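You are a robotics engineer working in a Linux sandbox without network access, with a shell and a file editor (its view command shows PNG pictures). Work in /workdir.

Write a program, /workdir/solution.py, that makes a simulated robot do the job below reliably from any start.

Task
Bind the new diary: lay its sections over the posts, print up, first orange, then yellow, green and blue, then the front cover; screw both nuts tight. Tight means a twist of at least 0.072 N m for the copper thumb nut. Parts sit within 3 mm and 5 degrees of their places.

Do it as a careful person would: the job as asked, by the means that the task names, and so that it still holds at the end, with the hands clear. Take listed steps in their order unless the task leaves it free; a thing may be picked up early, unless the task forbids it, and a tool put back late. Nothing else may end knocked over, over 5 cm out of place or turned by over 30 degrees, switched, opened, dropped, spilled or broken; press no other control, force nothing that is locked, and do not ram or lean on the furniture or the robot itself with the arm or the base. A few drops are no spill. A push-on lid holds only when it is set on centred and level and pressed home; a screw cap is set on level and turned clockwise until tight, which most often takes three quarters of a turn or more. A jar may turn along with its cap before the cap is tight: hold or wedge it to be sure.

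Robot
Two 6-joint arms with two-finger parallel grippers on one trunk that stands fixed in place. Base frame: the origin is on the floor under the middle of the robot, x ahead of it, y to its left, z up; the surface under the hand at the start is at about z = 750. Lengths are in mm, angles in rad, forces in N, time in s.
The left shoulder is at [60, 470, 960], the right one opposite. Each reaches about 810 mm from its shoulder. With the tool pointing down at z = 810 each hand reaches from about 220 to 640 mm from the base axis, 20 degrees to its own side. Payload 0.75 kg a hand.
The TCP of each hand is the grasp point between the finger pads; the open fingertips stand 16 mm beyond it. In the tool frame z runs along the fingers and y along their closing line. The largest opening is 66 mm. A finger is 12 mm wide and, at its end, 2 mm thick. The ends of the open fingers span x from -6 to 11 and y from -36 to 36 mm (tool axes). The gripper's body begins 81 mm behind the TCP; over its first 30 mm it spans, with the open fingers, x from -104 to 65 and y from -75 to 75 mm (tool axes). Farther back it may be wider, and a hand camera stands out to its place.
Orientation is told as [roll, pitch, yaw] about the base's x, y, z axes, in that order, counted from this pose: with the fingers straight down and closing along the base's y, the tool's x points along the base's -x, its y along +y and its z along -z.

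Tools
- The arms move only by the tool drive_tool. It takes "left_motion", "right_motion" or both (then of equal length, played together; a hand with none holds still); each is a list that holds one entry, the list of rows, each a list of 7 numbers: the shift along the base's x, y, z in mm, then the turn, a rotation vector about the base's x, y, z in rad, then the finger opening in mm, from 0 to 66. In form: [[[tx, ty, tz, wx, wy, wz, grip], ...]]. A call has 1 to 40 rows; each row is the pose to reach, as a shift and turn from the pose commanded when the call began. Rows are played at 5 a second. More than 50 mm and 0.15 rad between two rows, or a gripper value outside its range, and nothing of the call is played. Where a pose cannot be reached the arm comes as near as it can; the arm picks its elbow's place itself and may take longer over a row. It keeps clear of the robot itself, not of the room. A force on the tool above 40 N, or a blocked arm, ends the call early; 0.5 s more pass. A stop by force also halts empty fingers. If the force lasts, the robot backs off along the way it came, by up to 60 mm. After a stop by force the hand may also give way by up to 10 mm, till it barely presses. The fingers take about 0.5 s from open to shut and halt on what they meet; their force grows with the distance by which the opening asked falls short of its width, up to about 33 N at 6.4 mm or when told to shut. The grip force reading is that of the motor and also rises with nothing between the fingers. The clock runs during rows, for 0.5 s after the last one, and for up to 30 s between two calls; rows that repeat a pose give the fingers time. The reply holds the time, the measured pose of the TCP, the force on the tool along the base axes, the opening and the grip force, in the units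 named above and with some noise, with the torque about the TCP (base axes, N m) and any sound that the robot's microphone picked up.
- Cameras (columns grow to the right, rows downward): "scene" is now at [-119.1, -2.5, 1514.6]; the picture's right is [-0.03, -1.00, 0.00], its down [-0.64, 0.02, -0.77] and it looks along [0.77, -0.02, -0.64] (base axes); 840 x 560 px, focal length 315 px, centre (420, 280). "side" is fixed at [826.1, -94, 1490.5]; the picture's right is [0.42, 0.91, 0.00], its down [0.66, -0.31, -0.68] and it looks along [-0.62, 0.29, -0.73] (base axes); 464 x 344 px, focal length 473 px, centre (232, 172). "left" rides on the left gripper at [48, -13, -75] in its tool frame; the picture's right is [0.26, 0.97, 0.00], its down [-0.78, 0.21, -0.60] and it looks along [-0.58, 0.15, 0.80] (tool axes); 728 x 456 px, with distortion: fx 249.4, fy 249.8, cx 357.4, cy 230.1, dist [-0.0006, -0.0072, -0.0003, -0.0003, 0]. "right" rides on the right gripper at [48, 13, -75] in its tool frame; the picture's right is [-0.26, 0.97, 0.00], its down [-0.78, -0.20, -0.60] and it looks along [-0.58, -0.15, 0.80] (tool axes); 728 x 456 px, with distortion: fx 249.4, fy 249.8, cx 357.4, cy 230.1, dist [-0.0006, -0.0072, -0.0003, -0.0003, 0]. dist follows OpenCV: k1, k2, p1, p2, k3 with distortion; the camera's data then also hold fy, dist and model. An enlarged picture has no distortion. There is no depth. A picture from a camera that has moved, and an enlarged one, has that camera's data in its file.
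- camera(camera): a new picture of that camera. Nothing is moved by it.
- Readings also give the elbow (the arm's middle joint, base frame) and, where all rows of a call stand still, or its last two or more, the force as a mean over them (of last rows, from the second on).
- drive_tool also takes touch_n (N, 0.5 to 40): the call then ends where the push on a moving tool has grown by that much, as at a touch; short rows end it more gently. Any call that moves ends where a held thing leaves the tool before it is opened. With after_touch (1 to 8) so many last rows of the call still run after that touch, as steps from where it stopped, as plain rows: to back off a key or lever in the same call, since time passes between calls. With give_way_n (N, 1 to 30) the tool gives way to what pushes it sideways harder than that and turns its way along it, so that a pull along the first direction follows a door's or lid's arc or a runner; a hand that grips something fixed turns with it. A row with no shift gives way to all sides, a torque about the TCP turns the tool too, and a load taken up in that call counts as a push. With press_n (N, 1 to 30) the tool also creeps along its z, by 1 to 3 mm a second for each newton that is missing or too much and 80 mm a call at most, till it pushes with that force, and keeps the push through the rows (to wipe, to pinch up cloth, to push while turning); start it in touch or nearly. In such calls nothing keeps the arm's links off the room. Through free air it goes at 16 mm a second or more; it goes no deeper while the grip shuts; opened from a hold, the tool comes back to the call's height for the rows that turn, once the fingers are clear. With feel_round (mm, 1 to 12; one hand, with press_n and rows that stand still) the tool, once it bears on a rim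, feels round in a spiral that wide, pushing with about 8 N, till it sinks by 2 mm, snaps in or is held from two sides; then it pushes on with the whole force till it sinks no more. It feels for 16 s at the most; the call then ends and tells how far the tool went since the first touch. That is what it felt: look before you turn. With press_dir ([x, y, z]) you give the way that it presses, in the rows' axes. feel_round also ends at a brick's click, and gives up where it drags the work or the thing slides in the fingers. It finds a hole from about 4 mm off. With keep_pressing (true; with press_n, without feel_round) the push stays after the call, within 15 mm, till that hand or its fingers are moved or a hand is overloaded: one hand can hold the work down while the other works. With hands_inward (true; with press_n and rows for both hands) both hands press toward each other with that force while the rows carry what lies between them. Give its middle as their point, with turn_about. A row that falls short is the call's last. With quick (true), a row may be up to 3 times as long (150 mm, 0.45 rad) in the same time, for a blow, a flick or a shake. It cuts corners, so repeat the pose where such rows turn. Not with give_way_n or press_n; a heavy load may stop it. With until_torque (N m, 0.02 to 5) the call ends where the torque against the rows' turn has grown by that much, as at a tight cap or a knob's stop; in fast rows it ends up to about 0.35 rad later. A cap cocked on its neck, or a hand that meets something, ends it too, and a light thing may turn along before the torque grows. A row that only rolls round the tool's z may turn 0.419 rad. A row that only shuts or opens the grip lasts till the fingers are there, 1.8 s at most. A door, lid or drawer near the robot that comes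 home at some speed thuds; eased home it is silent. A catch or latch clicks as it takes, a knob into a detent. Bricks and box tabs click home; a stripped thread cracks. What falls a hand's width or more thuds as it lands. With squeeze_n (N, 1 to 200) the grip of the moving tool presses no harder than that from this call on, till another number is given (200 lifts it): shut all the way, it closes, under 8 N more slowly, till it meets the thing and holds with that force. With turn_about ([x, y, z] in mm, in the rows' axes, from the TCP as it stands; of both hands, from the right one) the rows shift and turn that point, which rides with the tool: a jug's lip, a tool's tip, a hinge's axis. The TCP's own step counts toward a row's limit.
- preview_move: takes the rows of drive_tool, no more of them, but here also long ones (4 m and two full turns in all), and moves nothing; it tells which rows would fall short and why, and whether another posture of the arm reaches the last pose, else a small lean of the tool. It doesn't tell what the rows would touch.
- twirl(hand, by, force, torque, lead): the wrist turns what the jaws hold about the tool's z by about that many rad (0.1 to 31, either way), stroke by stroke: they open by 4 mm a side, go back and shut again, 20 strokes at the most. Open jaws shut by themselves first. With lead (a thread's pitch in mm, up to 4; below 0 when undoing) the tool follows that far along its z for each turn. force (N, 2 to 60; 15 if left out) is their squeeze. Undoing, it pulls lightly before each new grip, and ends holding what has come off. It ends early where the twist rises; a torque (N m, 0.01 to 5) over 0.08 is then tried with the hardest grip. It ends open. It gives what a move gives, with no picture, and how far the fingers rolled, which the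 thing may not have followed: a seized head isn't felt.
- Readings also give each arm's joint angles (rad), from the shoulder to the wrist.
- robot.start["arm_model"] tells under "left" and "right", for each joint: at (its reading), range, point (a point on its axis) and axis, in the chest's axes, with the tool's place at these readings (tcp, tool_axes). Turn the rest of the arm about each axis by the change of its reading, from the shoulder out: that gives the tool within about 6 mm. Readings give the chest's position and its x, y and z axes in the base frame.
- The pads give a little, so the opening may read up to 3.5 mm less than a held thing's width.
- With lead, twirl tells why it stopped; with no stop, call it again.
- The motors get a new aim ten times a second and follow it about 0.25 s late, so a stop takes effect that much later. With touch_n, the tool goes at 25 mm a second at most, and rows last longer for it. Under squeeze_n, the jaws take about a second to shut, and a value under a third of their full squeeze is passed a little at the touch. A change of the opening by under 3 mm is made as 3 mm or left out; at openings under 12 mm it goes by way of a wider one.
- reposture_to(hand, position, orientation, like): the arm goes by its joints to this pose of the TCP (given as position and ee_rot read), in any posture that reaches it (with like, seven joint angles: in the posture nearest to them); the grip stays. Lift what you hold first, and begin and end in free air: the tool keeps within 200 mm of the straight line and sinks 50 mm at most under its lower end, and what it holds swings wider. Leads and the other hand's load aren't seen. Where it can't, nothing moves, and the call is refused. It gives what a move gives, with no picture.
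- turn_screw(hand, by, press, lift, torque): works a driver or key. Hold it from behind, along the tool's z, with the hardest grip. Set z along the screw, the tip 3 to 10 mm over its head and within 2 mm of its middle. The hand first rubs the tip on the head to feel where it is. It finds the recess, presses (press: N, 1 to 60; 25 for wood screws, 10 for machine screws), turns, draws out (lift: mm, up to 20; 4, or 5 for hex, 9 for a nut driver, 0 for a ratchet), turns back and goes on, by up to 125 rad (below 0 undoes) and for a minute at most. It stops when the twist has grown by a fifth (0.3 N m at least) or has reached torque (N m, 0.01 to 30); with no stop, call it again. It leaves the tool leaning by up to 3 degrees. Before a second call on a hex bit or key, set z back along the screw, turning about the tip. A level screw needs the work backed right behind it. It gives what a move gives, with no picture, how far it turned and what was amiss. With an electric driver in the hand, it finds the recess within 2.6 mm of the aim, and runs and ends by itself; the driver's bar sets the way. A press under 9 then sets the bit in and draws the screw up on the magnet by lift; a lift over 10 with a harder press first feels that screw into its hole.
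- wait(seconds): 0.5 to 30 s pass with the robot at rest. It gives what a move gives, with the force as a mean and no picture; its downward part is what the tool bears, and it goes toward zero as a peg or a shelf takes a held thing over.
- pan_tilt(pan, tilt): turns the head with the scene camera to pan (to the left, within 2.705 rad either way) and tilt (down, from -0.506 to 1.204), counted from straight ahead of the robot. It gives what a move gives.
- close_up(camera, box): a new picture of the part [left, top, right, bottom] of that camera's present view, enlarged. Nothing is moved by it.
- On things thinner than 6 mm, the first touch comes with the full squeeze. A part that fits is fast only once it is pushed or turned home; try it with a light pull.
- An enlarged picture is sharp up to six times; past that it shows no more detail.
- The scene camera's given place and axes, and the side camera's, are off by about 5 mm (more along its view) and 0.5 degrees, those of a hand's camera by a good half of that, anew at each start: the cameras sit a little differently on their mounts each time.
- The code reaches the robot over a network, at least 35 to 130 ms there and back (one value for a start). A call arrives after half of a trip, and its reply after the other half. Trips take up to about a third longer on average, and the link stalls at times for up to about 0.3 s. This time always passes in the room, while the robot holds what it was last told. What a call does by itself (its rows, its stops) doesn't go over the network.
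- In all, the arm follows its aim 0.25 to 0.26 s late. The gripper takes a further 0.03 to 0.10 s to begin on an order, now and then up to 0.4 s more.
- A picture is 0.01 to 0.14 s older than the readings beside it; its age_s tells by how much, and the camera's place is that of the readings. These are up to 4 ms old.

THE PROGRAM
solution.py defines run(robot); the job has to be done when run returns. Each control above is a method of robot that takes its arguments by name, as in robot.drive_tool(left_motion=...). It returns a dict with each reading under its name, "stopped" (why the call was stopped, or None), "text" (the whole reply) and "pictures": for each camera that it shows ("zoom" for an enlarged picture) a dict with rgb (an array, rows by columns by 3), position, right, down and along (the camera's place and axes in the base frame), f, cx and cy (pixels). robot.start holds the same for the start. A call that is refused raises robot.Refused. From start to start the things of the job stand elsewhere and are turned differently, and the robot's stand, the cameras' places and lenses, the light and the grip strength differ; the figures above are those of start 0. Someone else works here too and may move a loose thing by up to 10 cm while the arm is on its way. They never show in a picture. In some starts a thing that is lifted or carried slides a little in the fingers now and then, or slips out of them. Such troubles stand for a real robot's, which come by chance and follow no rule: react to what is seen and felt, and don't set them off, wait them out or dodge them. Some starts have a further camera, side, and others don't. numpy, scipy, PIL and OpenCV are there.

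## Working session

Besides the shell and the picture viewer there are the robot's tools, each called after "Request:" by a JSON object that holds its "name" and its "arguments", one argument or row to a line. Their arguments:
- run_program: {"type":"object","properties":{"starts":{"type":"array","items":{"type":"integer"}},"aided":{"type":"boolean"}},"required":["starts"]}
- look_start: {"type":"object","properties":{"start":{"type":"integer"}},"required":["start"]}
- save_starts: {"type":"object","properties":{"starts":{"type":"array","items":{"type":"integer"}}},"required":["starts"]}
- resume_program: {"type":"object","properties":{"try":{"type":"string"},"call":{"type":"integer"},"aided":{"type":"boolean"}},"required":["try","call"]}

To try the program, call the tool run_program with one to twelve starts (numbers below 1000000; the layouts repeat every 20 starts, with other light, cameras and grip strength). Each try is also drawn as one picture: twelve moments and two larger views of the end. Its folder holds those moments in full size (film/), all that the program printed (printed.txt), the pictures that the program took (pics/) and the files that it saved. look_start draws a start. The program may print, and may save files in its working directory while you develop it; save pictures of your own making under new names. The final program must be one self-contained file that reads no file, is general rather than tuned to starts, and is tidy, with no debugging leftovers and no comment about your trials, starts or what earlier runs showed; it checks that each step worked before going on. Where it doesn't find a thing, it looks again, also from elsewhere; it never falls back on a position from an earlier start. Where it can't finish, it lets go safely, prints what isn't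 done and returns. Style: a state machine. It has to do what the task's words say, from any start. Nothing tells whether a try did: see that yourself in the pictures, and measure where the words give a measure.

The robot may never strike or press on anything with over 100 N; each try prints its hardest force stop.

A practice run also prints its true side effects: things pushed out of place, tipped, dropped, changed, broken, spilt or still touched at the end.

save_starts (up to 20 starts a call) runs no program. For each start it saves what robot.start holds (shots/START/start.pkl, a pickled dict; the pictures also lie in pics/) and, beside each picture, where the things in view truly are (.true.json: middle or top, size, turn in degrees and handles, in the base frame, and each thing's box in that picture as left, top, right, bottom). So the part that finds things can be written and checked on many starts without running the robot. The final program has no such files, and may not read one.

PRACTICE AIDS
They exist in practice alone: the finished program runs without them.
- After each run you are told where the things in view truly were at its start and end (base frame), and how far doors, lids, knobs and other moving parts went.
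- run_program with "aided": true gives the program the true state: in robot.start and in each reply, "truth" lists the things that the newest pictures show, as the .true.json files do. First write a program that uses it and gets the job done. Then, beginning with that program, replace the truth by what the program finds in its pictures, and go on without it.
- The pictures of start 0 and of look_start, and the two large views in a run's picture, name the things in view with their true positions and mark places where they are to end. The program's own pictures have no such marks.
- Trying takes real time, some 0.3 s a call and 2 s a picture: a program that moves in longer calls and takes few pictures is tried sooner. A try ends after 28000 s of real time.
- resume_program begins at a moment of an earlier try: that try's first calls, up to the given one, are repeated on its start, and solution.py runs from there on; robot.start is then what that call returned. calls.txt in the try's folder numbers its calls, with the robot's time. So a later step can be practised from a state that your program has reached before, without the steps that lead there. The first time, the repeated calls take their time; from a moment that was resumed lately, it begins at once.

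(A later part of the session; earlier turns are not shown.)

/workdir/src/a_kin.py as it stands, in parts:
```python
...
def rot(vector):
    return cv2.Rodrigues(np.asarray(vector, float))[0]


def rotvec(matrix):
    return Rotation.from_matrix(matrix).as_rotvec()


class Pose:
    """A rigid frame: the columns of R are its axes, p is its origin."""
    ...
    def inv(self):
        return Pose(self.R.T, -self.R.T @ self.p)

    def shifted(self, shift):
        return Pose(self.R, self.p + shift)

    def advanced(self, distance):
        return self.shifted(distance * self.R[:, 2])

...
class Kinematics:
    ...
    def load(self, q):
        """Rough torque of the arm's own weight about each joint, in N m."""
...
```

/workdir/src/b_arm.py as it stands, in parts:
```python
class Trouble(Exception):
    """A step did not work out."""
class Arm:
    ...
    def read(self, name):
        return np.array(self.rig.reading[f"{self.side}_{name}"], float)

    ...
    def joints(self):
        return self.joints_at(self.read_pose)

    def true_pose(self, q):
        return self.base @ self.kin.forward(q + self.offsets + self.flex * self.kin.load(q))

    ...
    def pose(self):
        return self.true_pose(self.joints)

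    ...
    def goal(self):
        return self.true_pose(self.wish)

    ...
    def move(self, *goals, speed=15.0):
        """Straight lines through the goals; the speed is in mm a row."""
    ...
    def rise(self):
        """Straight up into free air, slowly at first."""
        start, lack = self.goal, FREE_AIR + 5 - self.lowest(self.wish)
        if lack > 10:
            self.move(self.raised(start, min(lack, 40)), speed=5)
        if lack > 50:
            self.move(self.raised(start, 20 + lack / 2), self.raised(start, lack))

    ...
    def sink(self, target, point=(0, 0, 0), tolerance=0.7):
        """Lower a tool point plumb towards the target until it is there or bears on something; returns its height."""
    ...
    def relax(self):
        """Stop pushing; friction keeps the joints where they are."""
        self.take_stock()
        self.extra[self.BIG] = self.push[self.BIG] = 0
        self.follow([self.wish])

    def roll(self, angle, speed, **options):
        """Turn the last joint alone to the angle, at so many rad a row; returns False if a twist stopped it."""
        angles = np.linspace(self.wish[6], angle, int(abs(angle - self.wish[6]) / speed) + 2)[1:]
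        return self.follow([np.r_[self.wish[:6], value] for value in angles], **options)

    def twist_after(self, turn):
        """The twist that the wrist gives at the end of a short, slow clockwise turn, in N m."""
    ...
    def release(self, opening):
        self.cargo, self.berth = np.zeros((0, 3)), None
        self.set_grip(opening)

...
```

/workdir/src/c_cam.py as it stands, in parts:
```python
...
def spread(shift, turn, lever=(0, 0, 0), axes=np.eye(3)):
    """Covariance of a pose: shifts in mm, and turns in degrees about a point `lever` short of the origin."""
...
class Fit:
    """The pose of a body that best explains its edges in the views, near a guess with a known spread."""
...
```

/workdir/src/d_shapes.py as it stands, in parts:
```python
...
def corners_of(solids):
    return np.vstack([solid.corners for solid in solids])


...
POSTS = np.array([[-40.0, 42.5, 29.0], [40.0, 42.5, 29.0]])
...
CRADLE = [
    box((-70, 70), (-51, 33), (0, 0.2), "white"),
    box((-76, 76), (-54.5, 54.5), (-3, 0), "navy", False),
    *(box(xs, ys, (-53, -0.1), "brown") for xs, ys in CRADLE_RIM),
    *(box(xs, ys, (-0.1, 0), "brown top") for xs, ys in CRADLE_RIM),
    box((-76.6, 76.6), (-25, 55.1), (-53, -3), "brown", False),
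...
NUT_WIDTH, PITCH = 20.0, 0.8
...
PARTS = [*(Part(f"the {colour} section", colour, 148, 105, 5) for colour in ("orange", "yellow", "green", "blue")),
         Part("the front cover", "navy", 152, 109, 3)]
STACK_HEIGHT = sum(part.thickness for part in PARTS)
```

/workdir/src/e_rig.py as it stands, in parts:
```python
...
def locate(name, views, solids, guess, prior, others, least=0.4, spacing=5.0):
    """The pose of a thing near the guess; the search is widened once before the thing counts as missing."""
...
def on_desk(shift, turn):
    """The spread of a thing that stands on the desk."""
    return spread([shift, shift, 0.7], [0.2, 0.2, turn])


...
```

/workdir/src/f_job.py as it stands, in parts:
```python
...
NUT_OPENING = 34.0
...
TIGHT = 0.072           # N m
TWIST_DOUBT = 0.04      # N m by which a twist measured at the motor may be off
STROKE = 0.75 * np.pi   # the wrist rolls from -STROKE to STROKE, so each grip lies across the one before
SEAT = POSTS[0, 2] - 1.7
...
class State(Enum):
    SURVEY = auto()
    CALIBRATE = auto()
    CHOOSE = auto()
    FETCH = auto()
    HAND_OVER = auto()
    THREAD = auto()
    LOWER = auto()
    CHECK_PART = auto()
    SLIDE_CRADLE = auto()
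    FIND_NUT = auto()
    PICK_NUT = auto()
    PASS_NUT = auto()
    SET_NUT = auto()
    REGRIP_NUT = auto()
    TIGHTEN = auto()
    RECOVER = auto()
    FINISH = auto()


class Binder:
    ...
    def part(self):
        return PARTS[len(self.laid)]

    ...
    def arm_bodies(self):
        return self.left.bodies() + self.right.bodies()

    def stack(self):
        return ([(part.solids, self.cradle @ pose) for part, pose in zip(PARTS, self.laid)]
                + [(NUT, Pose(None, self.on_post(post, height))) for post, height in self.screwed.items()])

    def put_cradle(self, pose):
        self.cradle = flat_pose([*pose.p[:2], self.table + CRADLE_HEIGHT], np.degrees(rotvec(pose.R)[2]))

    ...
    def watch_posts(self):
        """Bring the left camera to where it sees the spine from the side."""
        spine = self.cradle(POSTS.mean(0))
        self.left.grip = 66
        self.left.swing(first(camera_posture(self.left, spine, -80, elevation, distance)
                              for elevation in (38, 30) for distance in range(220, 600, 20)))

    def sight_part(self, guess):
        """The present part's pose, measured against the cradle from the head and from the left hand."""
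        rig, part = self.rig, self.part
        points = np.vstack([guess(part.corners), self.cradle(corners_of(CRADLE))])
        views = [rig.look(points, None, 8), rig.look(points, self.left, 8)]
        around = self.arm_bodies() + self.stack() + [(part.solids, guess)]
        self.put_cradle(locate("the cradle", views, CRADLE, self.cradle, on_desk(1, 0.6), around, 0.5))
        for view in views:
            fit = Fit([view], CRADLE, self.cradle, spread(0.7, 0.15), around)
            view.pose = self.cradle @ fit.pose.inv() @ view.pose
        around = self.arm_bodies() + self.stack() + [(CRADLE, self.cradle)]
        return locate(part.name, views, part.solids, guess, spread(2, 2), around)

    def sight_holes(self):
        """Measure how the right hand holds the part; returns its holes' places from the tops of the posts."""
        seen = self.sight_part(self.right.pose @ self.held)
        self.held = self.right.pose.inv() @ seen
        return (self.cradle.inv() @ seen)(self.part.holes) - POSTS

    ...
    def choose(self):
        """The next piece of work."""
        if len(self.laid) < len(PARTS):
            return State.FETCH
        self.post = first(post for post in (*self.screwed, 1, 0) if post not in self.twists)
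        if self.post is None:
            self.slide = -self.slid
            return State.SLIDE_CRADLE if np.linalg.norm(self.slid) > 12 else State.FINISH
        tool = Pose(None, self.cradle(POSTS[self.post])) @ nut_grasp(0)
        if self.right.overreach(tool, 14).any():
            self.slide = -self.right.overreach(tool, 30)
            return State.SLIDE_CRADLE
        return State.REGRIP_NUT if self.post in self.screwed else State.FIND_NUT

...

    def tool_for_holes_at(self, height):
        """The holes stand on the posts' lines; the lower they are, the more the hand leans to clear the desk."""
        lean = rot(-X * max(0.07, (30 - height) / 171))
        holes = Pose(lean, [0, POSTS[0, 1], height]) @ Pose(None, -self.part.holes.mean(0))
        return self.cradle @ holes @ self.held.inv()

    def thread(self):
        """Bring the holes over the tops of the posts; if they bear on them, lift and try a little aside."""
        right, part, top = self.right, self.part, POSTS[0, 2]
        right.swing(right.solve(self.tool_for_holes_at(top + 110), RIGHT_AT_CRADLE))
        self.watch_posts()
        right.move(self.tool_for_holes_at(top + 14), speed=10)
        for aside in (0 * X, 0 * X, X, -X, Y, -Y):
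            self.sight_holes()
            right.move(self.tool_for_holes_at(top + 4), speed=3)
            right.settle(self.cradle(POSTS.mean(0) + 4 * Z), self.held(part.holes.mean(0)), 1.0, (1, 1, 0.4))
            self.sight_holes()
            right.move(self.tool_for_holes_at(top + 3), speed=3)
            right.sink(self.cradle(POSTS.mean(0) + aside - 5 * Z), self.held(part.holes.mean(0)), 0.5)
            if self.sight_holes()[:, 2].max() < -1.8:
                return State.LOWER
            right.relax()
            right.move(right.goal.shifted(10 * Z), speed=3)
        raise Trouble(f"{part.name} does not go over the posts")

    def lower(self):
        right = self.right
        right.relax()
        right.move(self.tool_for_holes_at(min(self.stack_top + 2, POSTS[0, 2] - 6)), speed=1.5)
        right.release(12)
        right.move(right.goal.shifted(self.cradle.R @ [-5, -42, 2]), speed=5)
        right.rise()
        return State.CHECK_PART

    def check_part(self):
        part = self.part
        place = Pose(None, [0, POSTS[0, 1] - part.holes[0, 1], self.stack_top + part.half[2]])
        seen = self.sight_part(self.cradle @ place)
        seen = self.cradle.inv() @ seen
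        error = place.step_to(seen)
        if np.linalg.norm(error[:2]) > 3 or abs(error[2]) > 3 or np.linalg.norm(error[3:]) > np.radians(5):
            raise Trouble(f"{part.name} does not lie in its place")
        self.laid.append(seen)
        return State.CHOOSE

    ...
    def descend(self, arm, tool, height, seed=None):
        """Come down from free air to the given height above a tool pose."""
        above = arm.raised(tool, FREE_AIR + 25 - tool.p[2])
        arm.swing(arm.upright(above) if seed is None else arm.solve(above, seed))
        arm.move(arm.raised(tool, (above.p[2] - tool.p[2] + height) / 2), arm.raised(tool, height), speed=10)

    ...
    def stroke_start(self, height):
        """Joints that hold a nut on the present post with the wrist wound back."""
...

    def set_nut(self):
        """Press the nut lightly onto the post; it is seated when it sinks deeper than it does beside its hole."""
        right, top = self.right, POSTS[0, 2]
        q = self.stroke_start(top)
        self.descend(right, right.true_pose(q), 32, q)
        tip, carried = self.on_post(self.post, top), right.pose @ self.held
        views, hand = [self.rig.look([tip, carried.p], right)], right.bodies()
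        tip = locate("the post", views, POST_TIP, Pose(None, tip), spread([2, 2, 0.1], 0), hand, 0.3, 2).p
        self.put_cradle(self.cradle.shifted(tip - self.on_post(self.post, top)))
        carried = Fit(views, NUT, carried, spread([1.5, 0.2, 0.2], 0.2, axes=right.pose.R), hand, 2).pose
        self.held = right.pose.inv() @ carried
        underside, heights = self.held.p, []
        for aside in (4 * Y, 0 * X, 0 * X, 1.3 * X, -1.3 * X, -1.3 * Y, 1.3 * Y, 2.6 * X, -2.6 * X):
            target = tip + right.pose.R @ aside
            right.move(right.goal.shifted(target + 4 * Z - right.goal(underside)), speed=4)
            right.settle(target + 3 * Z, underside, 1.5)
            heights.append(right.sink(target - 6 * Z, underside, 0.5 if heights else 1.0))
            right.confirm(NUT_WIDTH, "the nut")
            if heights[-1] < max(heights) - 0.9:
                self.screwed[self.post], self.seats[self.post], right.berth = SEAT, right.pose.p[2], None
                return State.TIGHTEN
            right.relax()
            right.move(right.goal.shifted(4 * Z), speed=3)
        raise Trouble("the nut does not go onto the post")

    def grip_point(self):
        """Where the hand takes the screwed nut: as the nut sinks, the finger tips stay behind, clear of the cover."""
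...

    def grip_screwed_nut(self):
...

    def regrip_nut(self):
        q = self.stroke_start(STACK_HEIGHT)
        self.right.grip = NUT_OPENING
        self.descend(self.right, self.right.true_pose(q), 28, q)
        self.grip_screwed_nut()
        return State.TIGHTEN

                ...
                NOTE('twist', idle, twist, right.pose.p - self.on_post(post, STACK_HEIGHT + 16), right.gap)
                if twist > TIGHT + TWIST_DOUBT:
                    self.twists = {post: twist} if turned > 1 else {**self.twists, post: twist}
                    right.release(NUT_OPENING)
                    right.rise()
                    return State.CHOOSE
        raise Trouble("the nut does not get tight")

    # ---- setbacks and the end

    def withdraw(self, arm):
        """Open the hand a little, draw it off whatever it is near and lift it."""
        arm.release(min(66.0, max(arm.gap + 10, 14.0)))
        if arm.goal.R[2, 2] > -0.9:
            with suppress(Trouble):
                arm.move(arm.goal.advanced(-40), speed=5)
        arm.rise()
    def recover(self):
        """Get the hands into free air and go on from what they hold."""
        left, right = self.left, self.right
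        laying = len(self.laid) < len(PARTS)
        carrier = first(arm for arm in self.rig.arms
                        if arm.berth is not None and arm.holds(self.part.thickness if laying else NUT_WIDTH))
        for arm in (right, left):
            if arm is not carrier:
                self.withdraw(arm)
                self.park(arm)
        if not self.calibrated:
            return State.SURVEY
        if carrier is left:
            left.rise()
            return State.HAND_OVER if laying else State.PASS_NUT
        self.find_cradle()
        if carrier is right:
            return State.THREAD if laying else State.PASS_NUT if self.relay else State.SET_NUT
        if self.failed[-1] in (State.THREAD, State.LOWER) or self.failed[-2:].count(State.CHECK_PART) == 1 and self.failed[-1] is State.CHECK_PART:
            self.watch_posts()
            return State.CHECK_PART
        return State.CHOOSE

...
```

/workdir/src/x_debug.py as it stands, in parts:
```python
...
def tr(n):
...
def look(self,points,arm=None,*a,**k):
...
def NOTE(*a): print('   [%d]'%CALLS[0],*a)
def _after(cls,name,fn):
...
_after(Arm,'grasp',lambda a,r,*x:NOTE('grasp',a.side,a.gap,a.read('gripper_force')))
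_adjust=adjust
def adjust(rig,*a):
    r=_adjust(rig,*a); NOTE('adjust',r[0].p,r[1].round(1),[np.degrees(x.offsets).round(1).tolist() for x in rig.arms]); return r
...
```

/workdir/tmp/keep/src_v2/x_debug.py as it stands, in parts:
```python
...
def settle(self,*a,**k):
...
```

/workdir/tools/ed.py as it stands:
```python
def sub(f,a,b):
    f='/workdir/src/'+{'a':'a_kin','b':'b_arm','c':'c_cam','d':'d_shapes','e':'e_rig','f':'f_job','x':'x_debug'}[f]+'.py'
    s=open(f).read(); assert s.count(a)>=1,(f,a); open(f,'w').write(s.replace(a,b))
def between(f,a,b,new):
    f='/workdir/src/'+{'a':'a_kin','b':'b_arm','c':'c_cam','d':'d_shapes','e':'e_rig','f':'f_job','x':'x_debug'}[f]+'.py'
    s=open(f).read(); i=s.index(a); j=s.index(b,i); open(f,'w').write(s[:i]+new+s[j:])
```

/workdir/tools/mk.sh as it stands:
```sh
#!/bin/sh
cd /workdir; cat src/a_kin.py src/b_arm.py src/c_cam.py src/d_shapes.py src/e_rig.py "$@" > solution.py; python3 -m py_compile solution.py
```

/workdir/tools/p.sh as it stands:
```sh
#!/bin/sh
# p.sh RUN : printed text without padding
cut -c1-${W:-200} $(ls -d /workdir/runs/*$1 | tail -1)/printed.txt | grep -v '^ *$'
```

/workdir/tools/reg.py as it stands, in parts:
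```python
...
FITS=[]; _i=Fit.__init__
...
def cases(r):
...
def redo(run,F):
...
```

```bash
cd /workdir && cat tools/reg.py; tools/p.sh 030_start31 | grep "\[351, 352\]"; COLS=2 W=800 H=520 python3 tools/show.py 030_start31 p351 p352
```

```text
"""reg.py RUN... : redo the logged part sightings with the present code and compare with the truth"""
import sys; sys.path.insert(0,'/workdir/tools')
from show import *
import show
exec(open('/workdir/src/f_job.py').read())
FITS=[]; _i=Fit.__init__
def _f(self,*a,**k): _i(self,*a,**k); FITS.append(self)
Fit.__init__=_f
def cases(r):
    run=rundir(r); log=getlog(run); L=log['fits']; groups={}
    for F in L:
        if F['who']=='sight_part' and len(F['views'])==2: groups.setdefault(F['views'][0][0],[]).append(F)
    for n,g in groups.items():
        F=g[0]; T=[v[4] for v in log['views'] if v[0]==n+1][0]
        yield run,n,F,g[-1],T
def redo(run,F):
    vs=[getview(run,*v) for v in F['views']]; oth=[([Solid(*x) for x in s],Pose(*p)) for s,p in F['others']]
    j=Binder.__new__(Binder); j.cradle=Pose(*F['guess']); j.laid=[j.cradle.inv()@p for s,p in oth[4:-1]]; j.screwed={}; j.left=None
    j.arm_bodies=lambda:oth[:4]
    class R: pass
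    j.rig=R(); it=iter(vs); j.rig.look=lambda *a,**k:next(it); FITS.clear()
    try: return j,j.sight_part(oth[-1][1])
    except Trouble as t: return j,None
if __name__=='__main__':
  for r in sys.argv[1:]:
    rows={}
    for k,(run,n,F,G,T) in enumerate(cases(r)):
        np_=len(F['others'])-5
        if len(rows.get(np_,[]))>=(9 if np_==4 else 4): continue
        j,s=redo(run,F)
        if s is None: print(r,n,'TROUBLE',[round(f.quality,2) for f in FITS]); continue
        t=T.get(j.part.name.split()[1]); b=T['back']; c=T.get('binding',b)
        e=(s.p-j.cradle.p)-(np.array(t['centre'])-[b['centre'][0],(b['centre'][1]+c['centre'][1])/2-.3,803])
        rows.setdefault(np_,[]).append([*e,FITS[0].quality,FITS[-1].quality,len(FITS)])
        if np.abs(e).max()>1.6: print('   outlier',r,n,j.part.colour,e,[round(f.quality,2) for f in FITS])
    for name,A in (('sections',np.array(sum((rows.get(i,[]) for i in range(4)),[]))),('cover',np.array(rows.get(4,[])))):
        if len(A): print(r,'%-8s'%name,len(A),'mean',A[:,:3].mean(0),'sd',A[:,:3].std(0),'min q',A[:,3:5].min(0),'fits %.1f'%A[:,5].mean(),flush=True)
   fit151 sight_part [351, 352] q0.63 n324 d [-0.   0.   0.3] [ 0.3 -0.   0. ]
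   fit152 sight_part [351, 352] q0.70 n356 d [-0.1 -0.5 -0.4] [ 0.9  0.3 -0.1]
   fit155 sight_part [351, 352] q0.73 n238 d [ 0.9 -0.6 -1. ] [-1.1  0.2 -0. ]
```

View /workdir/tmp/m.png

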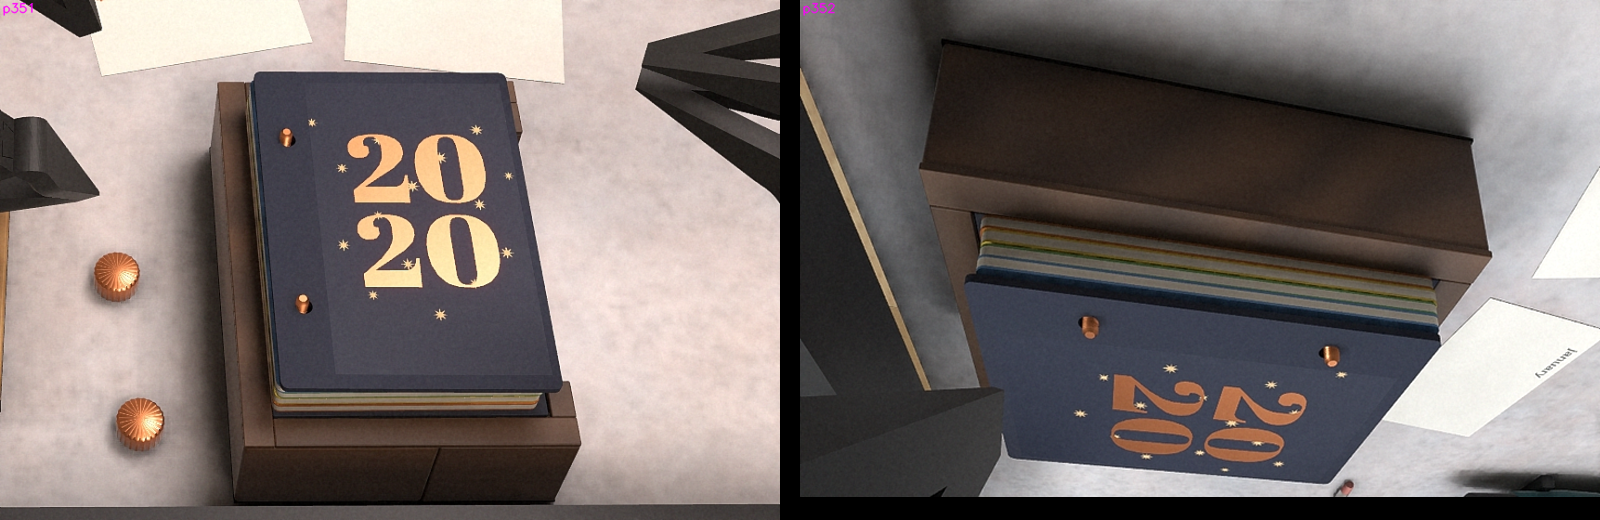

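```bash
cd /workdir && cat > tmp/g2.py <<'E'
import sys; sys.path.insert(0,'tools')
import reg
from reg import *
np.set_printoptions(precision=1,suppress=True)
for r,ns in (('030_start31',[322,327,343,351]),('030_start32',[417,425]),('030_start25',None),('026_start25',None)):
    cs=[c for c in cases(r) if len(c[2]['others'])-5==4]
    for run,n,F,G,T in ([c for c in cs if c[1] in ns] if ns else cs[-6:] if r=='030_start25' else cs[-1:]):
        j,s=redo(run,F); P=j.cradle.inv()@s; t=T['front']
        print(r,n,(P(j.part.holes)-POSTS).ravel(),np.degrees(rotvec(P.R)),t['centre'],t['tilt'],t['foot_top_z'],T['back']['centre'],round(FITS[-1].quality,2))
E
python3 tmp/g2.py
```

```text
030_start31 322 [-3.9 -3.  12.4 -3.9 -1.2 11.7] [-4.7  0.5  1.4] [302.0, -148.0, 849.0] 5 [843.0, 856.0] [305.0, -147.0, 816.0] 0.86
030_start31 327 [-0.4  0.   5.8 -0.4 -0.1  5.8] [-4.2 -0.  -0.1] [304.0, -147.0, 843.0] 4 [837.0, 848.0] [305.0, -147.0, 816.0] 0.86
030_start31 343 [ 0.7 -0.2 -2.6  0.7 -0.4 -3.3] [-4.   0.5 -0.1] [305.0, -147.0, 834.0] 4 [828.0, 839.0] [305.0, -147.0, 816.0] 0.88
030_start31 351 [-0.2 -0.8 -7.7 -0.2 -0.8 -7.7] [ 0.8  0.  -0. ] [305.0, -147.0, 825.0] 1 [823.0, 828.0] [305.0, -147.0, 816.0] 0.81
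030_start32 417 [ 0.8 -1.  -1.   0.8 -1.5 -1.9] [-4.2  0.6 -0.4] [355.0, -98.0, 835.0] 4 [829.0, 840.0] [356.0, -97.0, 816.0] 0.65
030_start32 425 [-0.6 -1.5 -7.2 -0.6 -1.5 -7.2] [0.9 0.  0. ] [354.0, -98.0, 825.0] 1 [823.0, 828.0] [355.0, -97.0, 816.0] 0.76
030_start25 367 [-0.1  0.4  3.2 -0.1  0.4  2.9] [-4.6  0.3 -0. ] [455.0, -46.0, 840.0] 5 [834.0, 846.0] [455.0, -47.0, 816.0] 0.86
030_start25 379 [ 1.6  0.5 -2.1  1.6  0.9 -1.8] [-4.  -0.2  0.3] [457.0, -46.0, 834.0] 4 [829.0, 840.0] [455.0, -46.0, 816.0] 0.88
030_start25 383 [ 1.7  0.5 -0.1  1.7  0.6 -0.5] [-5.1  0.3  0.1] [457.0, -46.0, 837.0] 5 [830.0, 843.0] [456.0, -46.0, 816.0] 0.89
030_start25 388 [ 0.6  0.3  2.8  0.6 -0.2  2.6] [-4.6  0.2 -0.3] [455.0, -47.0, 839.0] 5 [834.0, 845.0] [456.0, -46.0, 816.0] 0.86
030_start25 412 [-0.2 -0.3 -2.5 -0.2 -0.1 -2.8] [-4.1  0.2  0.1] [455.0, -47.0, 834.0] 4 [828.0, 839.0] [456.0, -46.0, 816.0] 0.87
030_start25 420 [-0.2 -0.4 -7.3 -0.2 -0.4 -7.4] [ 0.9  0.1 -0. ] [455.0, -47.0, 825.0] 1 [823.0, 828.0] [456.0, -46.0, 816.0] 0.81
026_start25 357 [ 0.3 -0.3 -7.6  0.3 -0.5 -7.7] [ 1.   0.1 -0.1] [455.0, -47.0, 825.0] 1 [823.0, 828.0] [456.0, -46.0, 816.0] 0.67
```

```bash
cd /workdir && for r in 030_start31 030_start25 026_start25; do echo $r; python3 - <<E
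import pickle
L=pickle.load(open('runs/$r/log.pkl','rb'))
last=None
for v in L['views']:
    T=v[4]
    if 'front' not in T or T['front']['tilt']>20 or T['front']['centre'][2]>828: continue
    s=[(T[k]['tilt'],T[k]['foot_top_z']) for k in ('blue','front')],[(n['centre'][2],n['yaw']) for n in T['nuts'] if 825<n['centre'][2]<840]
    if s!=last: print(v[0],*s)
    last=s
E
done; tools/p.sh 030_start31 | grep "sink\|stroke\|twist\|== .*\(thread\|set_nut\|tighten\)" | cut -c1-100
```

```text
030_start31
351 [(0, [818.0, 823.0]), (1, [823.0, 828.0])] []
407 [(0, [818.0, 823.0]), (0, [823.0, 826.0])] [(835.0, 166.0)]
416 [(0, [818.0, 823.0]), (0, [823.0, 826.0])] [(835.0, -101.0)]
427 [(0, [818.0, 823.0]), (0, [823.0, 826.0])] [(834.0, -9.0)]
445 [(0, [818.0, 823.0]), (0, [823.0, 826.0])] [(834.0, 82.0)]
454 [(0, [818.0, 823.0]), (0, [823.0, 826.0])] [(833.0, 173.0)]
464 [(0, [818.0, 823.0]), (0, [823.0, 826.0])] [(832.0, -97.0)]
477 [(0, [818.0, 823.0]), (0, [823.0, 826.0])] [(832.0, -7.0)]
487 [(0, [818.0, 823.0]), (0, [823.0, 826.0])] [(831.0, 83.0)]
500 [(0, [818.0, 823.0]), (0, [823.0, 826.0])] [(831.0, 66.0)]
516 [(0, [818.0, 823.0]), (0, [823.0, 826.0])] [(831.0, 56.0)]
574 [(0, [818.0, 823.0]), (0, [823.0, 826.0])] [(835.0, -16.0), (831.0, 56.0)]
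582 [(0, [818.0, 823.0]), (0, [823.0, 826.0])] [(835.0, 75.0), (831.0, 56.0)]
591 [(0, [818.0, 823.0]), (0, [823.0, 826.0])] [(834.0, 165.0), (831.0, 56.0)]
603 [(0, [818.0, 823.0]), (0, [823.0, 826.0])] [(834.0, -106.0), (831.0, 56.0)]
611 [(0, [818.0, 823.0]), (0, [823.0, 826.0])] [(833.0, -17.0), (831.0, 56.0)]
617 [(0, [818.0, 823.0]), (0, [823.0, 826.0])] [(832.0, 73.0), (831.0, 56.0)]
623 [(0, [818.0, 823.0]), (0, [823.0, 826.0])] [(832.0, 163.0), (831.0, 56.0)]
630 [(0, [818.0, 823.0]), (0, [823.0, 826.0])] [(831.0, -108.0), (831.0, 56.0)]
640 [(0, [818.0, 823.0]), (0, [823.0, 826.0])] [(831.0, -123.0), (831.0, 56.0)]
659 [(0, [818.0, 823.0]), (0, [823.0, 826.0])] [(831.0, -125.0), (831.0, 56.0)]
671 [(0, [818.0, 823.0]), (0, [823.0, 826.0])] [(831.0, -125.0), (831.0, 135.0)]
685 [(0, [818.0, 823.0]), (0, [823.0, 826.0])] [(831.0, -125.0), (831.0, 41.0)]
700 [(0, [818.0, 823.0]), (0, [823.0, 826.0])] [(831.0, -124.0), (831.0, 41.0)]
716 [(0, [818.0, 823.0]), (0, [823.0, 826.0])] [(831.0, -124.0), (831.0, 37.0)]
030_start25
420 [(0, [818.0, 823.0]), (1, [823.0, 828.0])] []
594 [(0, [818.0, 823.0]), (1, [823.0, 828.0])] [(835.0, -105.0)]
605 [(0, [818.0, 823.0]), (1, [823.0, 828.0])] [(835.0, -15.0)]
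615 [(0, [818.0, 823.0]), (0, [823.0, 826.0])] [(834.0, 75.0)]
627 [(0, [818.0, 823.0]), (0, [823.0, 826.0])] [(834.0, 165.0)]
636 [(0, [818.0, 823.0]), (0, [823.0, 826.0])] [(833.0, -105.0)]
647 [(0, [818.0, 823.0]), (0, [823.0, 826.0])] [(832.0, -15.0)]
656 [(0, [818.0, 823.0]), (0, [823.0, 826.0])] [(832.0, 76.0)]
670 [(0, [818.0, 823.0]), (0, [823.0, 826.0])] [(831.0, 166.0)]
687 [(0, [818.0, 823.0]), (0, [823.0, 826.0])] [(831.0, 149.0)]
704 [(0, [818.0, 823.0]), (0, [823.0, 826.0])] [(831.0, 145.0)]
026_start25
357 [(0, [818.0, 823.0]), (1, [823.0, 828.0])] []
372 [(0, [818.0, 823.0]), (0, [823.0, 826.0])] []
487 [(1, [818.0, 826.0]), (1, [823.0, 830.0])] [(838.0, -36.0)]
== [68] thread t=160
   [87] sink right [-0.49 -0.78 -0.2 ] calls 9 Fz -0.9
== [130] thread t=266
   [156] sink right [-0.26 -0.08 -1.38] calls 15 Fz 5.7
== [200] thread t=380
   [216] sink right [ 0.91 -1.07 -2.77] calls 7 Fz 5.4
== [254] thread t=477
   [274] sink right [-0.51  0.23  0.08] calls 11 Fz 4.6
== [318] thread t=583
   [342] sink right [ 0.53 -0.14  2.76] calls 13 Fz 10.0
   [370] sink right [0.24 0.29 7.71] calls 10 Fz 15.2
== [374] set_nut t=668
   [387] sink right [ 0.6  -0.3   6.39] calls 7 Fz 7.3
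   [400] sink right [0.29 0.27 4.3 ] calls 9 Fz 9.7
== [400] tighten t=702
   [401] stroke 4.71 0.75 [1.87 1.52 2.83] 18.8 0.12
   [412] stroke 4.71 1.5 [0.45 0.46 5.05] 18.8 0.05
   [422] stroke 4.71 2.25 [0.9  2.83 5.6 ] 18.6 0.12
   [439] stroke 4.71 3.0 [0.09 2.21 6.01] 18.6 0.07
   [450] stroke 4.7 3.75 [-0.34 -1.18  2.54] 18.6 0.1
   [460] stroke 4.69 4.49 [0.64 1.08 4.74] 18.6 0.07
   [473] stroke 4.71 5.24 [ 0.2  -0.99  3.09] 18.6 0.15
   [482] stroke 4.7 5.99 [ 0.21 -0.13  1.49] 18.6 0.25
   [490] stroke 0.31 6.04 [ 0.46 -0.61  1.49] 18.8 -0.29
   [509] twist 0.1325 0.16749999999999998 [1.35 0.53 3.63] 18.6
   [531] sink right [0.12 0.64 7.46] calls 11 Fz 8.7
== [535] set_nut t=959
   [552] sink right [-0.34  0.22  6.23] calls 9 Fz 7.8
   [567] sink right [-0.13  0.38  4.26] calls 11 Fz 12.7
== [567] tighten t=998
   [568] stroke 4.7 0.75 [1.31 0.13 3.08] 19.1 0.16
   [578] stroke 4.71 1.5 [0.86 2.11 4.47] 19.1 0.08
   [586] stroke 4.68 2.24 [ 0.11 -1.51  3.12] 19.1 0.12
   [596] stroke 4.71 2.99 [1.06 0.62 2.26] 18.9 0.14
   [607] stroke 4.71 3.74 [0.93 0.22 3.13] 19.1 0.05
   [613] stroke 4.71 4.49 [ 0.46 -0.45  3.22] 19.1 0.09
   [619] stroke 4.7 5.24 [0.62 0.26 3.5 ] 19.1 0.1
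   [626] stroke 4.7 5.99 [1.2  0.04 2.61] 18.9 0.13
   [632] stroke 0.28 6.03 [-0.16 -0.44  2.8 ] 19.1 -0.25
   [652] twist 0.10500000000000001 0.12249999999999997 [-0.94  0.52  2.77] 18.8
== [662] tighten t=1204
   [663] stroke 0.12 0.02 [-0.99  0.03  2.48] 18.6 -0.15
   [676] twist 0.135 0.022499999999999992 [-0.37  0.4   2.1 ] 18.8
   [677] stroke 1.79 0.3 [-0.2   0.67  2.07] 18.8 -0.36
   [692] twist 0.1175 0.08000000000000002 [1.71 0.12 2.49] 19.1
== [707] tighten t=1274
   [708] stroke 0.28 0.04 [ 0.62 -0.08  2.86] 18.6 -0.35
   [725] twist 0.1275 0.185 [-0.09 -0.02  3.24] 18.8
```

```bash
cd /workdir && tools/p.sh 030_start31 | awk '/== \[65[0-9]\] regrip/{f=1} f' | cut -c1-175 | head -44; sed -n 660,672p runs/030_start31/calls.txt
```

```text
== [655] regrip_nut t=1195
   fit189 sight_nut [659] q0.50 n24 d [0.9 0.7 0. ] [-0.  0. -0.]
   [659] nut at [344.5 -98.8 825.8] [([267.0, -101.0, 831.0], -125.0, 0), ([347.0, -101.0, 831.0], 56.0, 0)]
   [661] settle right [-0.61 -0.25  0.22] calls 1 Fz 1.9
   [662] grasp right 18.8 33.0
== [662] tighten t=1204
   [663] drive_tool: ['stopped in row 3 (right hand): the torque grew by the amount asked; the commanded pose is now the measured one'] stopped in row 3 (right hand): the torq
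   [663] stroke 0.12 0.02 [-0.99  0.03  2.48] 18.6 -0.15
   [665] settle right [-0.77 -0.16 -0.55] calls 0 Fz -0.9
   fit190 sight_nut [671] q0.64 n27 d [-0.2 -0.3  0. ] [ 0. -0.  0.]
   [671] nut at [344.2 -99.1 825.8] [([268.0, -101.0, 831.0], -125.0, 0), ([348.0, -101.0, 831.0], 135.0, 0)]
   [671] settle right [-0.35  0.18 -0.45] calls 0 Fz 1.0
   [672] grasp right 18.8 33.1
   [676] twist 0.135 0.022499999999999992 [-0.37  0.4   2.1 ] 18.8
   [677] drive_tool: ['stopped in row 15 (right hand): the torque grew by the amount asked; the commanded pose is now the measured one'] stopped in row 15 (right hand): the to
   [677] stroke 1.79 0.3 [-0.2   0.67  2.07] 18.8 -0.36
   [679] settle right [ 0.11  0.39 -0.97] calls 0 Fz 0.0
   fit191 sight_nut [685] q0.63 n27 d [-0.6  0.3  0. ] [-0.  0. -0.]
   [685] nut at [343.7 -98.9 825.8] [([267.0, -101.0, 831.0], -125.0, 0), ([347.0, -101.0, 831.0], 41.0, 0)]
   [687] settle right [ 0.24  0.13 -0.6 ] calls 2 Fz -3.1
   [688] grasp right 18.8 32.8
   [692] twist 0.1175 0.08000000000000002 [1.71 0.12 2.49] 19.1
   [693] drive_tool: ['stopped in row 8 (right hand): the held thing left the tool; the commanded pose is now the measured one'] stopped in row 8 (right hand): the held thing 
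TIGHTEN: the right arm was stopped: stopped in row 8 (right hand): the held thing left the tool; the commanded pose is now the measured one
== [693] recover t=1244
   fit192 find_cradle [700] q0.63 n57 d [-1.4 -3.1  0. ] [-0.   0.   1.3]
   fit193 find_cradle [700] q0.60 n51 d [10.8 -4.4  0.1] [ 0.  -0.   0.1]
   fit194 find_cradle [700] q0.62 n53 d [10.8 -4.1  0. ] [ 0.  -0.  -4.9]
   [700] cradle [ 302.2 -144.4  802.8] 1.2 ([306.0, -141.0, 816.0], -89.0, 0, [800.0, 832.0])
== [700] choose t=1257
== [700] regrip_nut t=1257
   fit195 sight_nut [704] q0.57 n27 d [0.4 6.1 0. ] [-0.  0. -0.]
   [704] nut at [341.8 -95.  825.8] [([265.0, -99.0, 831.0], -124.0, 0), ([345.0, -97.0, 831.0], 41.0, 0)]
   [706] settle right [-0.39 -0.15  0.34] calls 1 Fz 0.5
   [707] grasp right 19.1 33.0
== [707] tighten t=1274
   [708] drive_tool: ['stopped in row 3 (right hand): the torque grew by the amount asked; the commanded pose is now the measured one'] stopped in row 3 (right hand): the torq
   [708] stroke 0.28 0.04 [ 0.62 -0.08  2.86] 18.6 -0.35
   [710] settle right [ 0.85 -0.26 -0.16] calls 0 Fz -0.1
   fit196 sight_nut [716] q0.64 n28 d [-0.5 -0.1  0. ] [0. 0. 0.]
   [716] nut at [341.3 -95.1 825.8] [([265.0, -99.0, 831.0], -124.0, 0), ([345.0, -97.0, 831.0], 37.0, 0)]
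   [720] settle right [-0.5   0.19 -0.02] calls 4 Fz -3.9
   [721] grasp right 18.6 32.8
   [725] twist 0.1275 0.185 [-0.09 -0.02  3.24] 18.8
660 1201.5 s drive_tool
661 1202.2 s drive_tool
662 1203.6 s drive_tool
663 1204.7 s drive_tool
664 1205.5 s drive_tool
665 1206.8 s drive_tool
666 1207.9 s drive_tool
667 1209.5 s drive_tool
668 1210.5 s wait
669 1211.6 s wait
670 1212.7 s wait
671 1212.7 s close_up
672 1214.2 s drive_tool
```

```bash
cd /workdir && cat > tmp/n21.py <<'E'

def experiment(job):
    rig,r=job.rig,job.right
    def at(height,lean,dy=0):
        holes = Pose(rot(-X*lean), [0, POSTS[0, 1]+dy, height]) @ Pose(None, -job.part.holes.mean(0))
        return job.cradle @ holes @ job.held.inv()
    r.relax()
    r.move(at(25,0.14),speed=1.5); job.sight_holes(); NOTE(tr('blue'))
    r.sink(job.cradle([0,42.5,18]),job.held(job.part.holes.mean(0)),0.5); job.sight_holes(); NOTE(tr('blue'))
    r.relax(); g=r.pose@job.held
    r.release(8); g=job.sight_part(g); NOTE(tr('blue'))
    for i in range(4):
        r.move(r.goal.advanced(-10),speed=4); g=job.sight_part(g)
E
python3 tools/snap.py 030_start31 344 && tools/mk.sh src/f_job.py src/x_debug.py tmp/snap.py tmp/n21.py
```

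```text
/workdir/runs/030_start31 344 lower
```

Request:
{"name": "resume_program", "arguments": {
  "try": "030_start31",
  "call": 344,
  "aided": true
}}

```text
start 31: the program ran to its end; ended at 652 s after 33 calls; force stops 0; side effects: none; picture: runs/034_start31/film.png
truly, at the start (base frame, mm): orange diary section middle [312.0, 67.0, 810.0], turned -92.0 degrees; yellow diary section middle [316.0, 181.0, 810.0], turned -92.0 degrees; green diary section middle [311.0, 29.0, 810.0], turned -92.0 degrees; blue diary section middle [315.0, 143.0, 810.0], turned -92.0 degrees; front cover middle [314.0, 105.0, 812.0], turned 88.0 degrees; copper thumb nut middle [321.0, -34.0, 755.0], turned -41.0 degrees; copper thumb nut middle [250.0, -42.0, 755.0], turned 155.0 degrees; letter sorter middle [314.0, 105.0, 770.0], turned -92.0 degrees; back cover middle [305.0, -147.0, 816.0], turned -90.0 degrees; ink pad lid middle [484.0, 150.0, 765.0], turned to -0.0 degrees (shut 0.0, open 175.0); binding cradle middle [305.0, -146.0, 776.0], turned -90.0 degrees; ink pad middle [485.0, 150.0, 756.0], turned -90.0 degrees; rubber stamp middle [510.0, 40.0, 781.0], turned -59.0 degrees; blue travel brush middle [333.0, 398.0, 811.0], turned -90.0 degrees; red travel brush middle [277.0, 398.0, 811.0], turned -90.0 degrees; january card middle [474.0, -205.0, 750.0], turned -98.0 degrees
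truly, at the end (base frame, mm): orange diary section middle [305.0, -144.0, 805.0], turned -90.0 degrees; yellow diary section middle [306.0, -144.0, 810.0], turned -90.0 degrees; green diary section middle [306.0, -144.0, 815.0], turned -90.0 degrees; blue diary section middle [306.0, -144.0, 820.0], turned -90.0 degrees; front cover middle [305.0, -147.0, 824.0], turned -90.0 degrees; copper thumb nut middle [321.0, -34.0, 755.0], turned -41.0 degrees; copper thumb nut middle [250.0, -42.0, 755.0], turned 155.0 degrees; back cover middle [305.0, -146.0, 816.0], turned -90.0 degrees; binding cradle middle [305.0, -146.0, 776.0], turned -90.0 degrees; letter sorter middle [314.0, 105.0, 770.0], turned -92.0 degrees; january card middle [474.0, -205.0, 750.0], turned -98.0 degrees; swatch card middle [482.0, -75.0, 750.0], turned -79.0 degrees; pencil middle [455.0, -420.0, 754.0], turned -87.0 degrees; rubber stamp middle [510.0, 40.0, 781.0], turned -59.0 degrees; ink pad lid middle [484.0, 150.0, 765.0], turned to -0.0 degrees (shut 0.0, open 175.0); ink pad middle [485.0, 150.0, 756.0], turned -90.0 degrees
truly, parts that move: ink pad lid turns from 0 (shut) to 175 (open) degrees: -0 at the start, -0 to -0 on the way, -0 at the end
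```

```bash
cd /workdir && tools/p.sh 034_start31 | grep -v "fit[0-9]"
```

```text
   [348] holes [-0.3 -0.5 -7.7 -0.3 -0.3 -7.5] [-8.7 -0.1  0.2] gap 1.9 cradle [ 301.5 -144.8  802.8] ([304.0, -146.0, 833.0], -90.0, 9, [823.0, 843.0])
   [348] ([305.0, -144.0, 820.0], -90.0, 0, [818.0, 823.0])
   [359] sink right [0.85 0.21 1.16] calls 11 Fz 10.9
   [361] holes [ 0.7  0.6 -7.8  0.7  0.6 -7.8] [-7.1 -0.  -0. ] gap 1.9 cradle [ 301.5 -144.8  802.8] ([306.0, -146.0, 831.0], -90.0, 7, [823.0, 839.0])
   [361] ([306.0, -144.0, 820.0], -90.0, 0, [818.0, 823.0])
   [365] holes [ 1.3  0.6 -7.6  1.3  0.9 -7.5] [-7.6 -0.1  0.2] gap 7.3 cradle [ 301.5 -145.   802.8] ([306.0, -146.0, 831.0], -90.0, 8, [823.0, 840.0])
   [365] ([306.0, -144.0, 820.0], -90.0, 0, [818.0, 823.0])
   [368] holes [-0.8  0.6 -9.6 -0.8  0.7 -9.4] [-6.7 -0.2  0.1] gap 7.8 cradle [ 301.6 -145.   802.8] ([304.0, -147.0, 829.0], -90.0, 5, [823.0, 836.0])
   [371] holes [-0.7 -0.8 -8.7 -0.7 -0.5 -8.2] [-4.7 -0.4  0.2] gap 7.9 cradle [ 301.7 -145.   802.8] ([304.0, -147.0, 829.0], -90.0, 5, [823.0, 835.0])
   [374] holes [-0.3 -0.6 -8.1 -0.3 -0.6 -8.2] [-4.9  0.  -0. ] gap 7.9 cradle [ 301.6 -145.   802.8] ([304.0, -147.0, 829.0], -90.0, 5, [823.0, 835.0])
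   [377] holes [ -0.5  -0.7 -11.4  -0.5  -0.6 -11.3] [-1.4 -0.   0.1] gap 7.8 cradle [ 301.6 -145.1  802.8] ([305.0, -147.0, 824.0], -90.0, 0, [823.0, 826.0])
```

```bash
cd /workdir && cp -r src tmp/keep/src_v3 && PYTHONPATH=tools python3 - <<'E'
from ed import *
between('f','    def tool_for_holes_at(','    def thread(','''    def tool_for_holes_at(self, height, lean=0.07):
        """The holes stand on the posts' lines, with the fore edge raised so that the hand clears stack and desk."""
        turn = rot(-X * max(lean, (30 - height) / 171))
        holes = Pose(turn, [0, POSTS[0, 1], height]) @ Pose(None, -self.part.holes.mean(0))
        return self.cradle @ holes @ self.held.inv()

''')
sub('f','def tool_for_holes_at(self, height, lean=0.07)','def tool_for_holes_at(self, height, lean=0.1)')
sub('f','''        self.watch_posts()
        right.move(self.tool_for_holes_at(top + 14), speed=10)''','''        self.watch_posts()
        self.sight_cradle([self.rig.look(self.cradle(corners_of(CRADLE)), self.left)], right.pose @ self.held)
        right.move(self.tool_for_holes_at(top + 14), speed=10)''')
between('f','    def sight_part(','    def sight_holes(','''    def sight_cradle(self, views, part_pose):
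        """Note where the cradle stands now, and put the views in line with it."""
        around = self.arm_bodies() + self.stack() + [(self.part.solids, part_pose)]
        self.put_cradle(locate("the cradle", views, CRADLE, self.cradle, on_desk(1, 0.6), around, 0.5))
        for view in views:
            fit = Fit([view], CRADLE, self.cradle, spread(0.7, 0.15), around)
            view.pose = self.cradle @ fit.pose.inv() @ view.pose

    def sight_part(self, guess):
        """The present part's pose, measured against the cradle from the head and from the left hand."""
        rig, part = self.rig, self.part
        points = np.vstack([guess(part.corners), self.cradle(corners_of(CRADLE))])
        views = [rig.look(points, None, 8), rig.look(points, self.left, 8)]
        self.sight_cradle(views, guess)
        around = self.arm_bodies() + self.stack() + [(CRADLE, self.cradle)]
        return locate(part.name, views, part.solids, guess, spread(2, 2), around)

''')
between('f','    def lower(','    def check_part(','''    def lower(self):
        """Slide the part down the posts; the light cover would not drop the last bit, so it is taken right down."""
        right = self.right
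        right.relax()
        right.move(self.tool_for_holes_at(self.stack_top + 3, 0.14), speed=1.5)
        if self.part is PARTS[-1]:
            right.sink(self.cradle([0, POSTS[0, 1], self.stack_top - 2]), self.held(self.part.holes.mean(0)))
            right.relax()
        right.release(self.part.thickness + 6)
        right.move(right.goal.shifted(self.cradle.R @ [-5, -42, 5]), speed=5)
        right.rise()
        return State.CHECK_PART

''')
between('f','    def regrip_nut(','    # ---- setbacks','''    def wind_back(self):
        """Let go of the screwed nut and turn the open hand back for the next stroke."""
        right = self.right
        right.relax()
        right.release(NUT_OPENING)
        right.settle(self.grip_point() + 0.5 * Z, tolerance=1.5, weights=(0.5, 0.5, 1))
        right.roll(-STROKE, 0.4)

    def return_to_nut(self):
        q = self.stroke_start(STACK_HEIGHT)
        self.right.grip = NUT_OPENING
        self.descend(self.right, self.right.true_pose(q), 28, q)
        return State.TIGHTEN

    def run_down(self):
        """Turn the nut stroke by stroke until it resists; that may slacken the other nut, which is tried again."""
        right, post = self.right, self.post
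        self.twists.clear()
        for _ in range(14):
            before = right.joints[6]
            ran_free = right.roll(STROKE, 0.14, until_torque=TIGHT)
            turns = (right.joints[6] - before) / (2 * np.pi)
            self.screwed[post] = max(self.screwed[post] - PITCH * turns, STACK_HEIGHT)
            if ran_free:
                self.idle_twists.append(right.read("torque")[2])
            self.wind_back()
            if not ran_free:
                return State.TIGHTEN
            self.grip_screwed_nut()
        raise Trouble("the nut does not run down its post")

    def tighten(self):
        """Turn the nut on in small steps until its twist, less that of the idle wrist, is surely enough."""
        right = self.right
        self.idle_twists.append(right.twist_after(0.25))
        idle = max(self.idle_twists[-1], np.median(self.idle_twists))
        self.grip_screwed_nut()
        for turn in (0.16, *[0.08] * 6):
            twist = right.twist_after(turn) - idle
            if twist > TIGHT + TWIST_DOUBT:
                self.twists[self.post] = twist
                right.release(NUT_OPENING)
                right.rise()
                return State.CHOOSE
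        self.wind_back()
        self.grip_screwed_nut()
        return State.RUN_DOWN

''')
sub('f','''                self.screwed[self.post], self.seats[self.post], right.berth = SEAT, right.pose.p[2], None
                return State.TIGHTEN''','''                self.screwed[self.post], self.seats[self.post], right.berth = SEAT, right.pose.p[2], None
                return State.RUN_DOWN''')
sub('f','    REGRIP_NUT = auto()\n','    RUN_DOWN = auto()\n    RETURN_TO_NUT = auto()\n')
sub('f','State.REGRIP_NUT','State.RETURN_TO_NUT')
sub('f','''        if self.failed[-1] in (State.THREAD, State.LOWER) or self.failed[-2:].count(State.CHECK_PART) == 1 and self.failed[-1] is State.CHECK_PART:
''','''        looked_twice = self.failed[-2:] == [State.CHECK_PART] * 2
        if self.failed[-1] in (State.THREAD, State.LOWER, State.CHECK_PART) and not looked_twice:
''')
sub('x',"_adjust=adjust\n","""_after(Arm,'twist_after',lambda a,r,*x:NOTE('twist_after',x[0],round(r,3),'q6 %.2f'%a.joints[6],'gap',a.gap))
_after(Arm,'roll',lambda a,r,*x:x[1]==0.14 and NOTE('stroke',r,'q6 %.2f'%a.joints[6],a.read('torque')[2],'gap',a.gap,a.pose.p.round(1)))
_adjust=adjust
""")
E
cat > tools/e.py <<'E'
"""e.py RUNPREFIX : course of cover and nuts by the truth"""
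import sys,glob,pickle
for r in sorted(glob.glob('/workdir/runs/%s*'%sys.argv[1])):
    L=pickle.load(open(r+'/log.pkl','rb')); out=[]; last=None
    for v in L['views']:
        T=v[4]
        if 'front' not in T or T['front']['tilt']>2 or T['front']['centre'][2]>828: continue
        s=T['front']['foot_top_z']
        if s!=last: out.append((v[0],s))
        last=s
    print(r[-14:],out)
E
tools/mk.sh src/f_job.py src/x_debug.py
```

```text
(no output)
```

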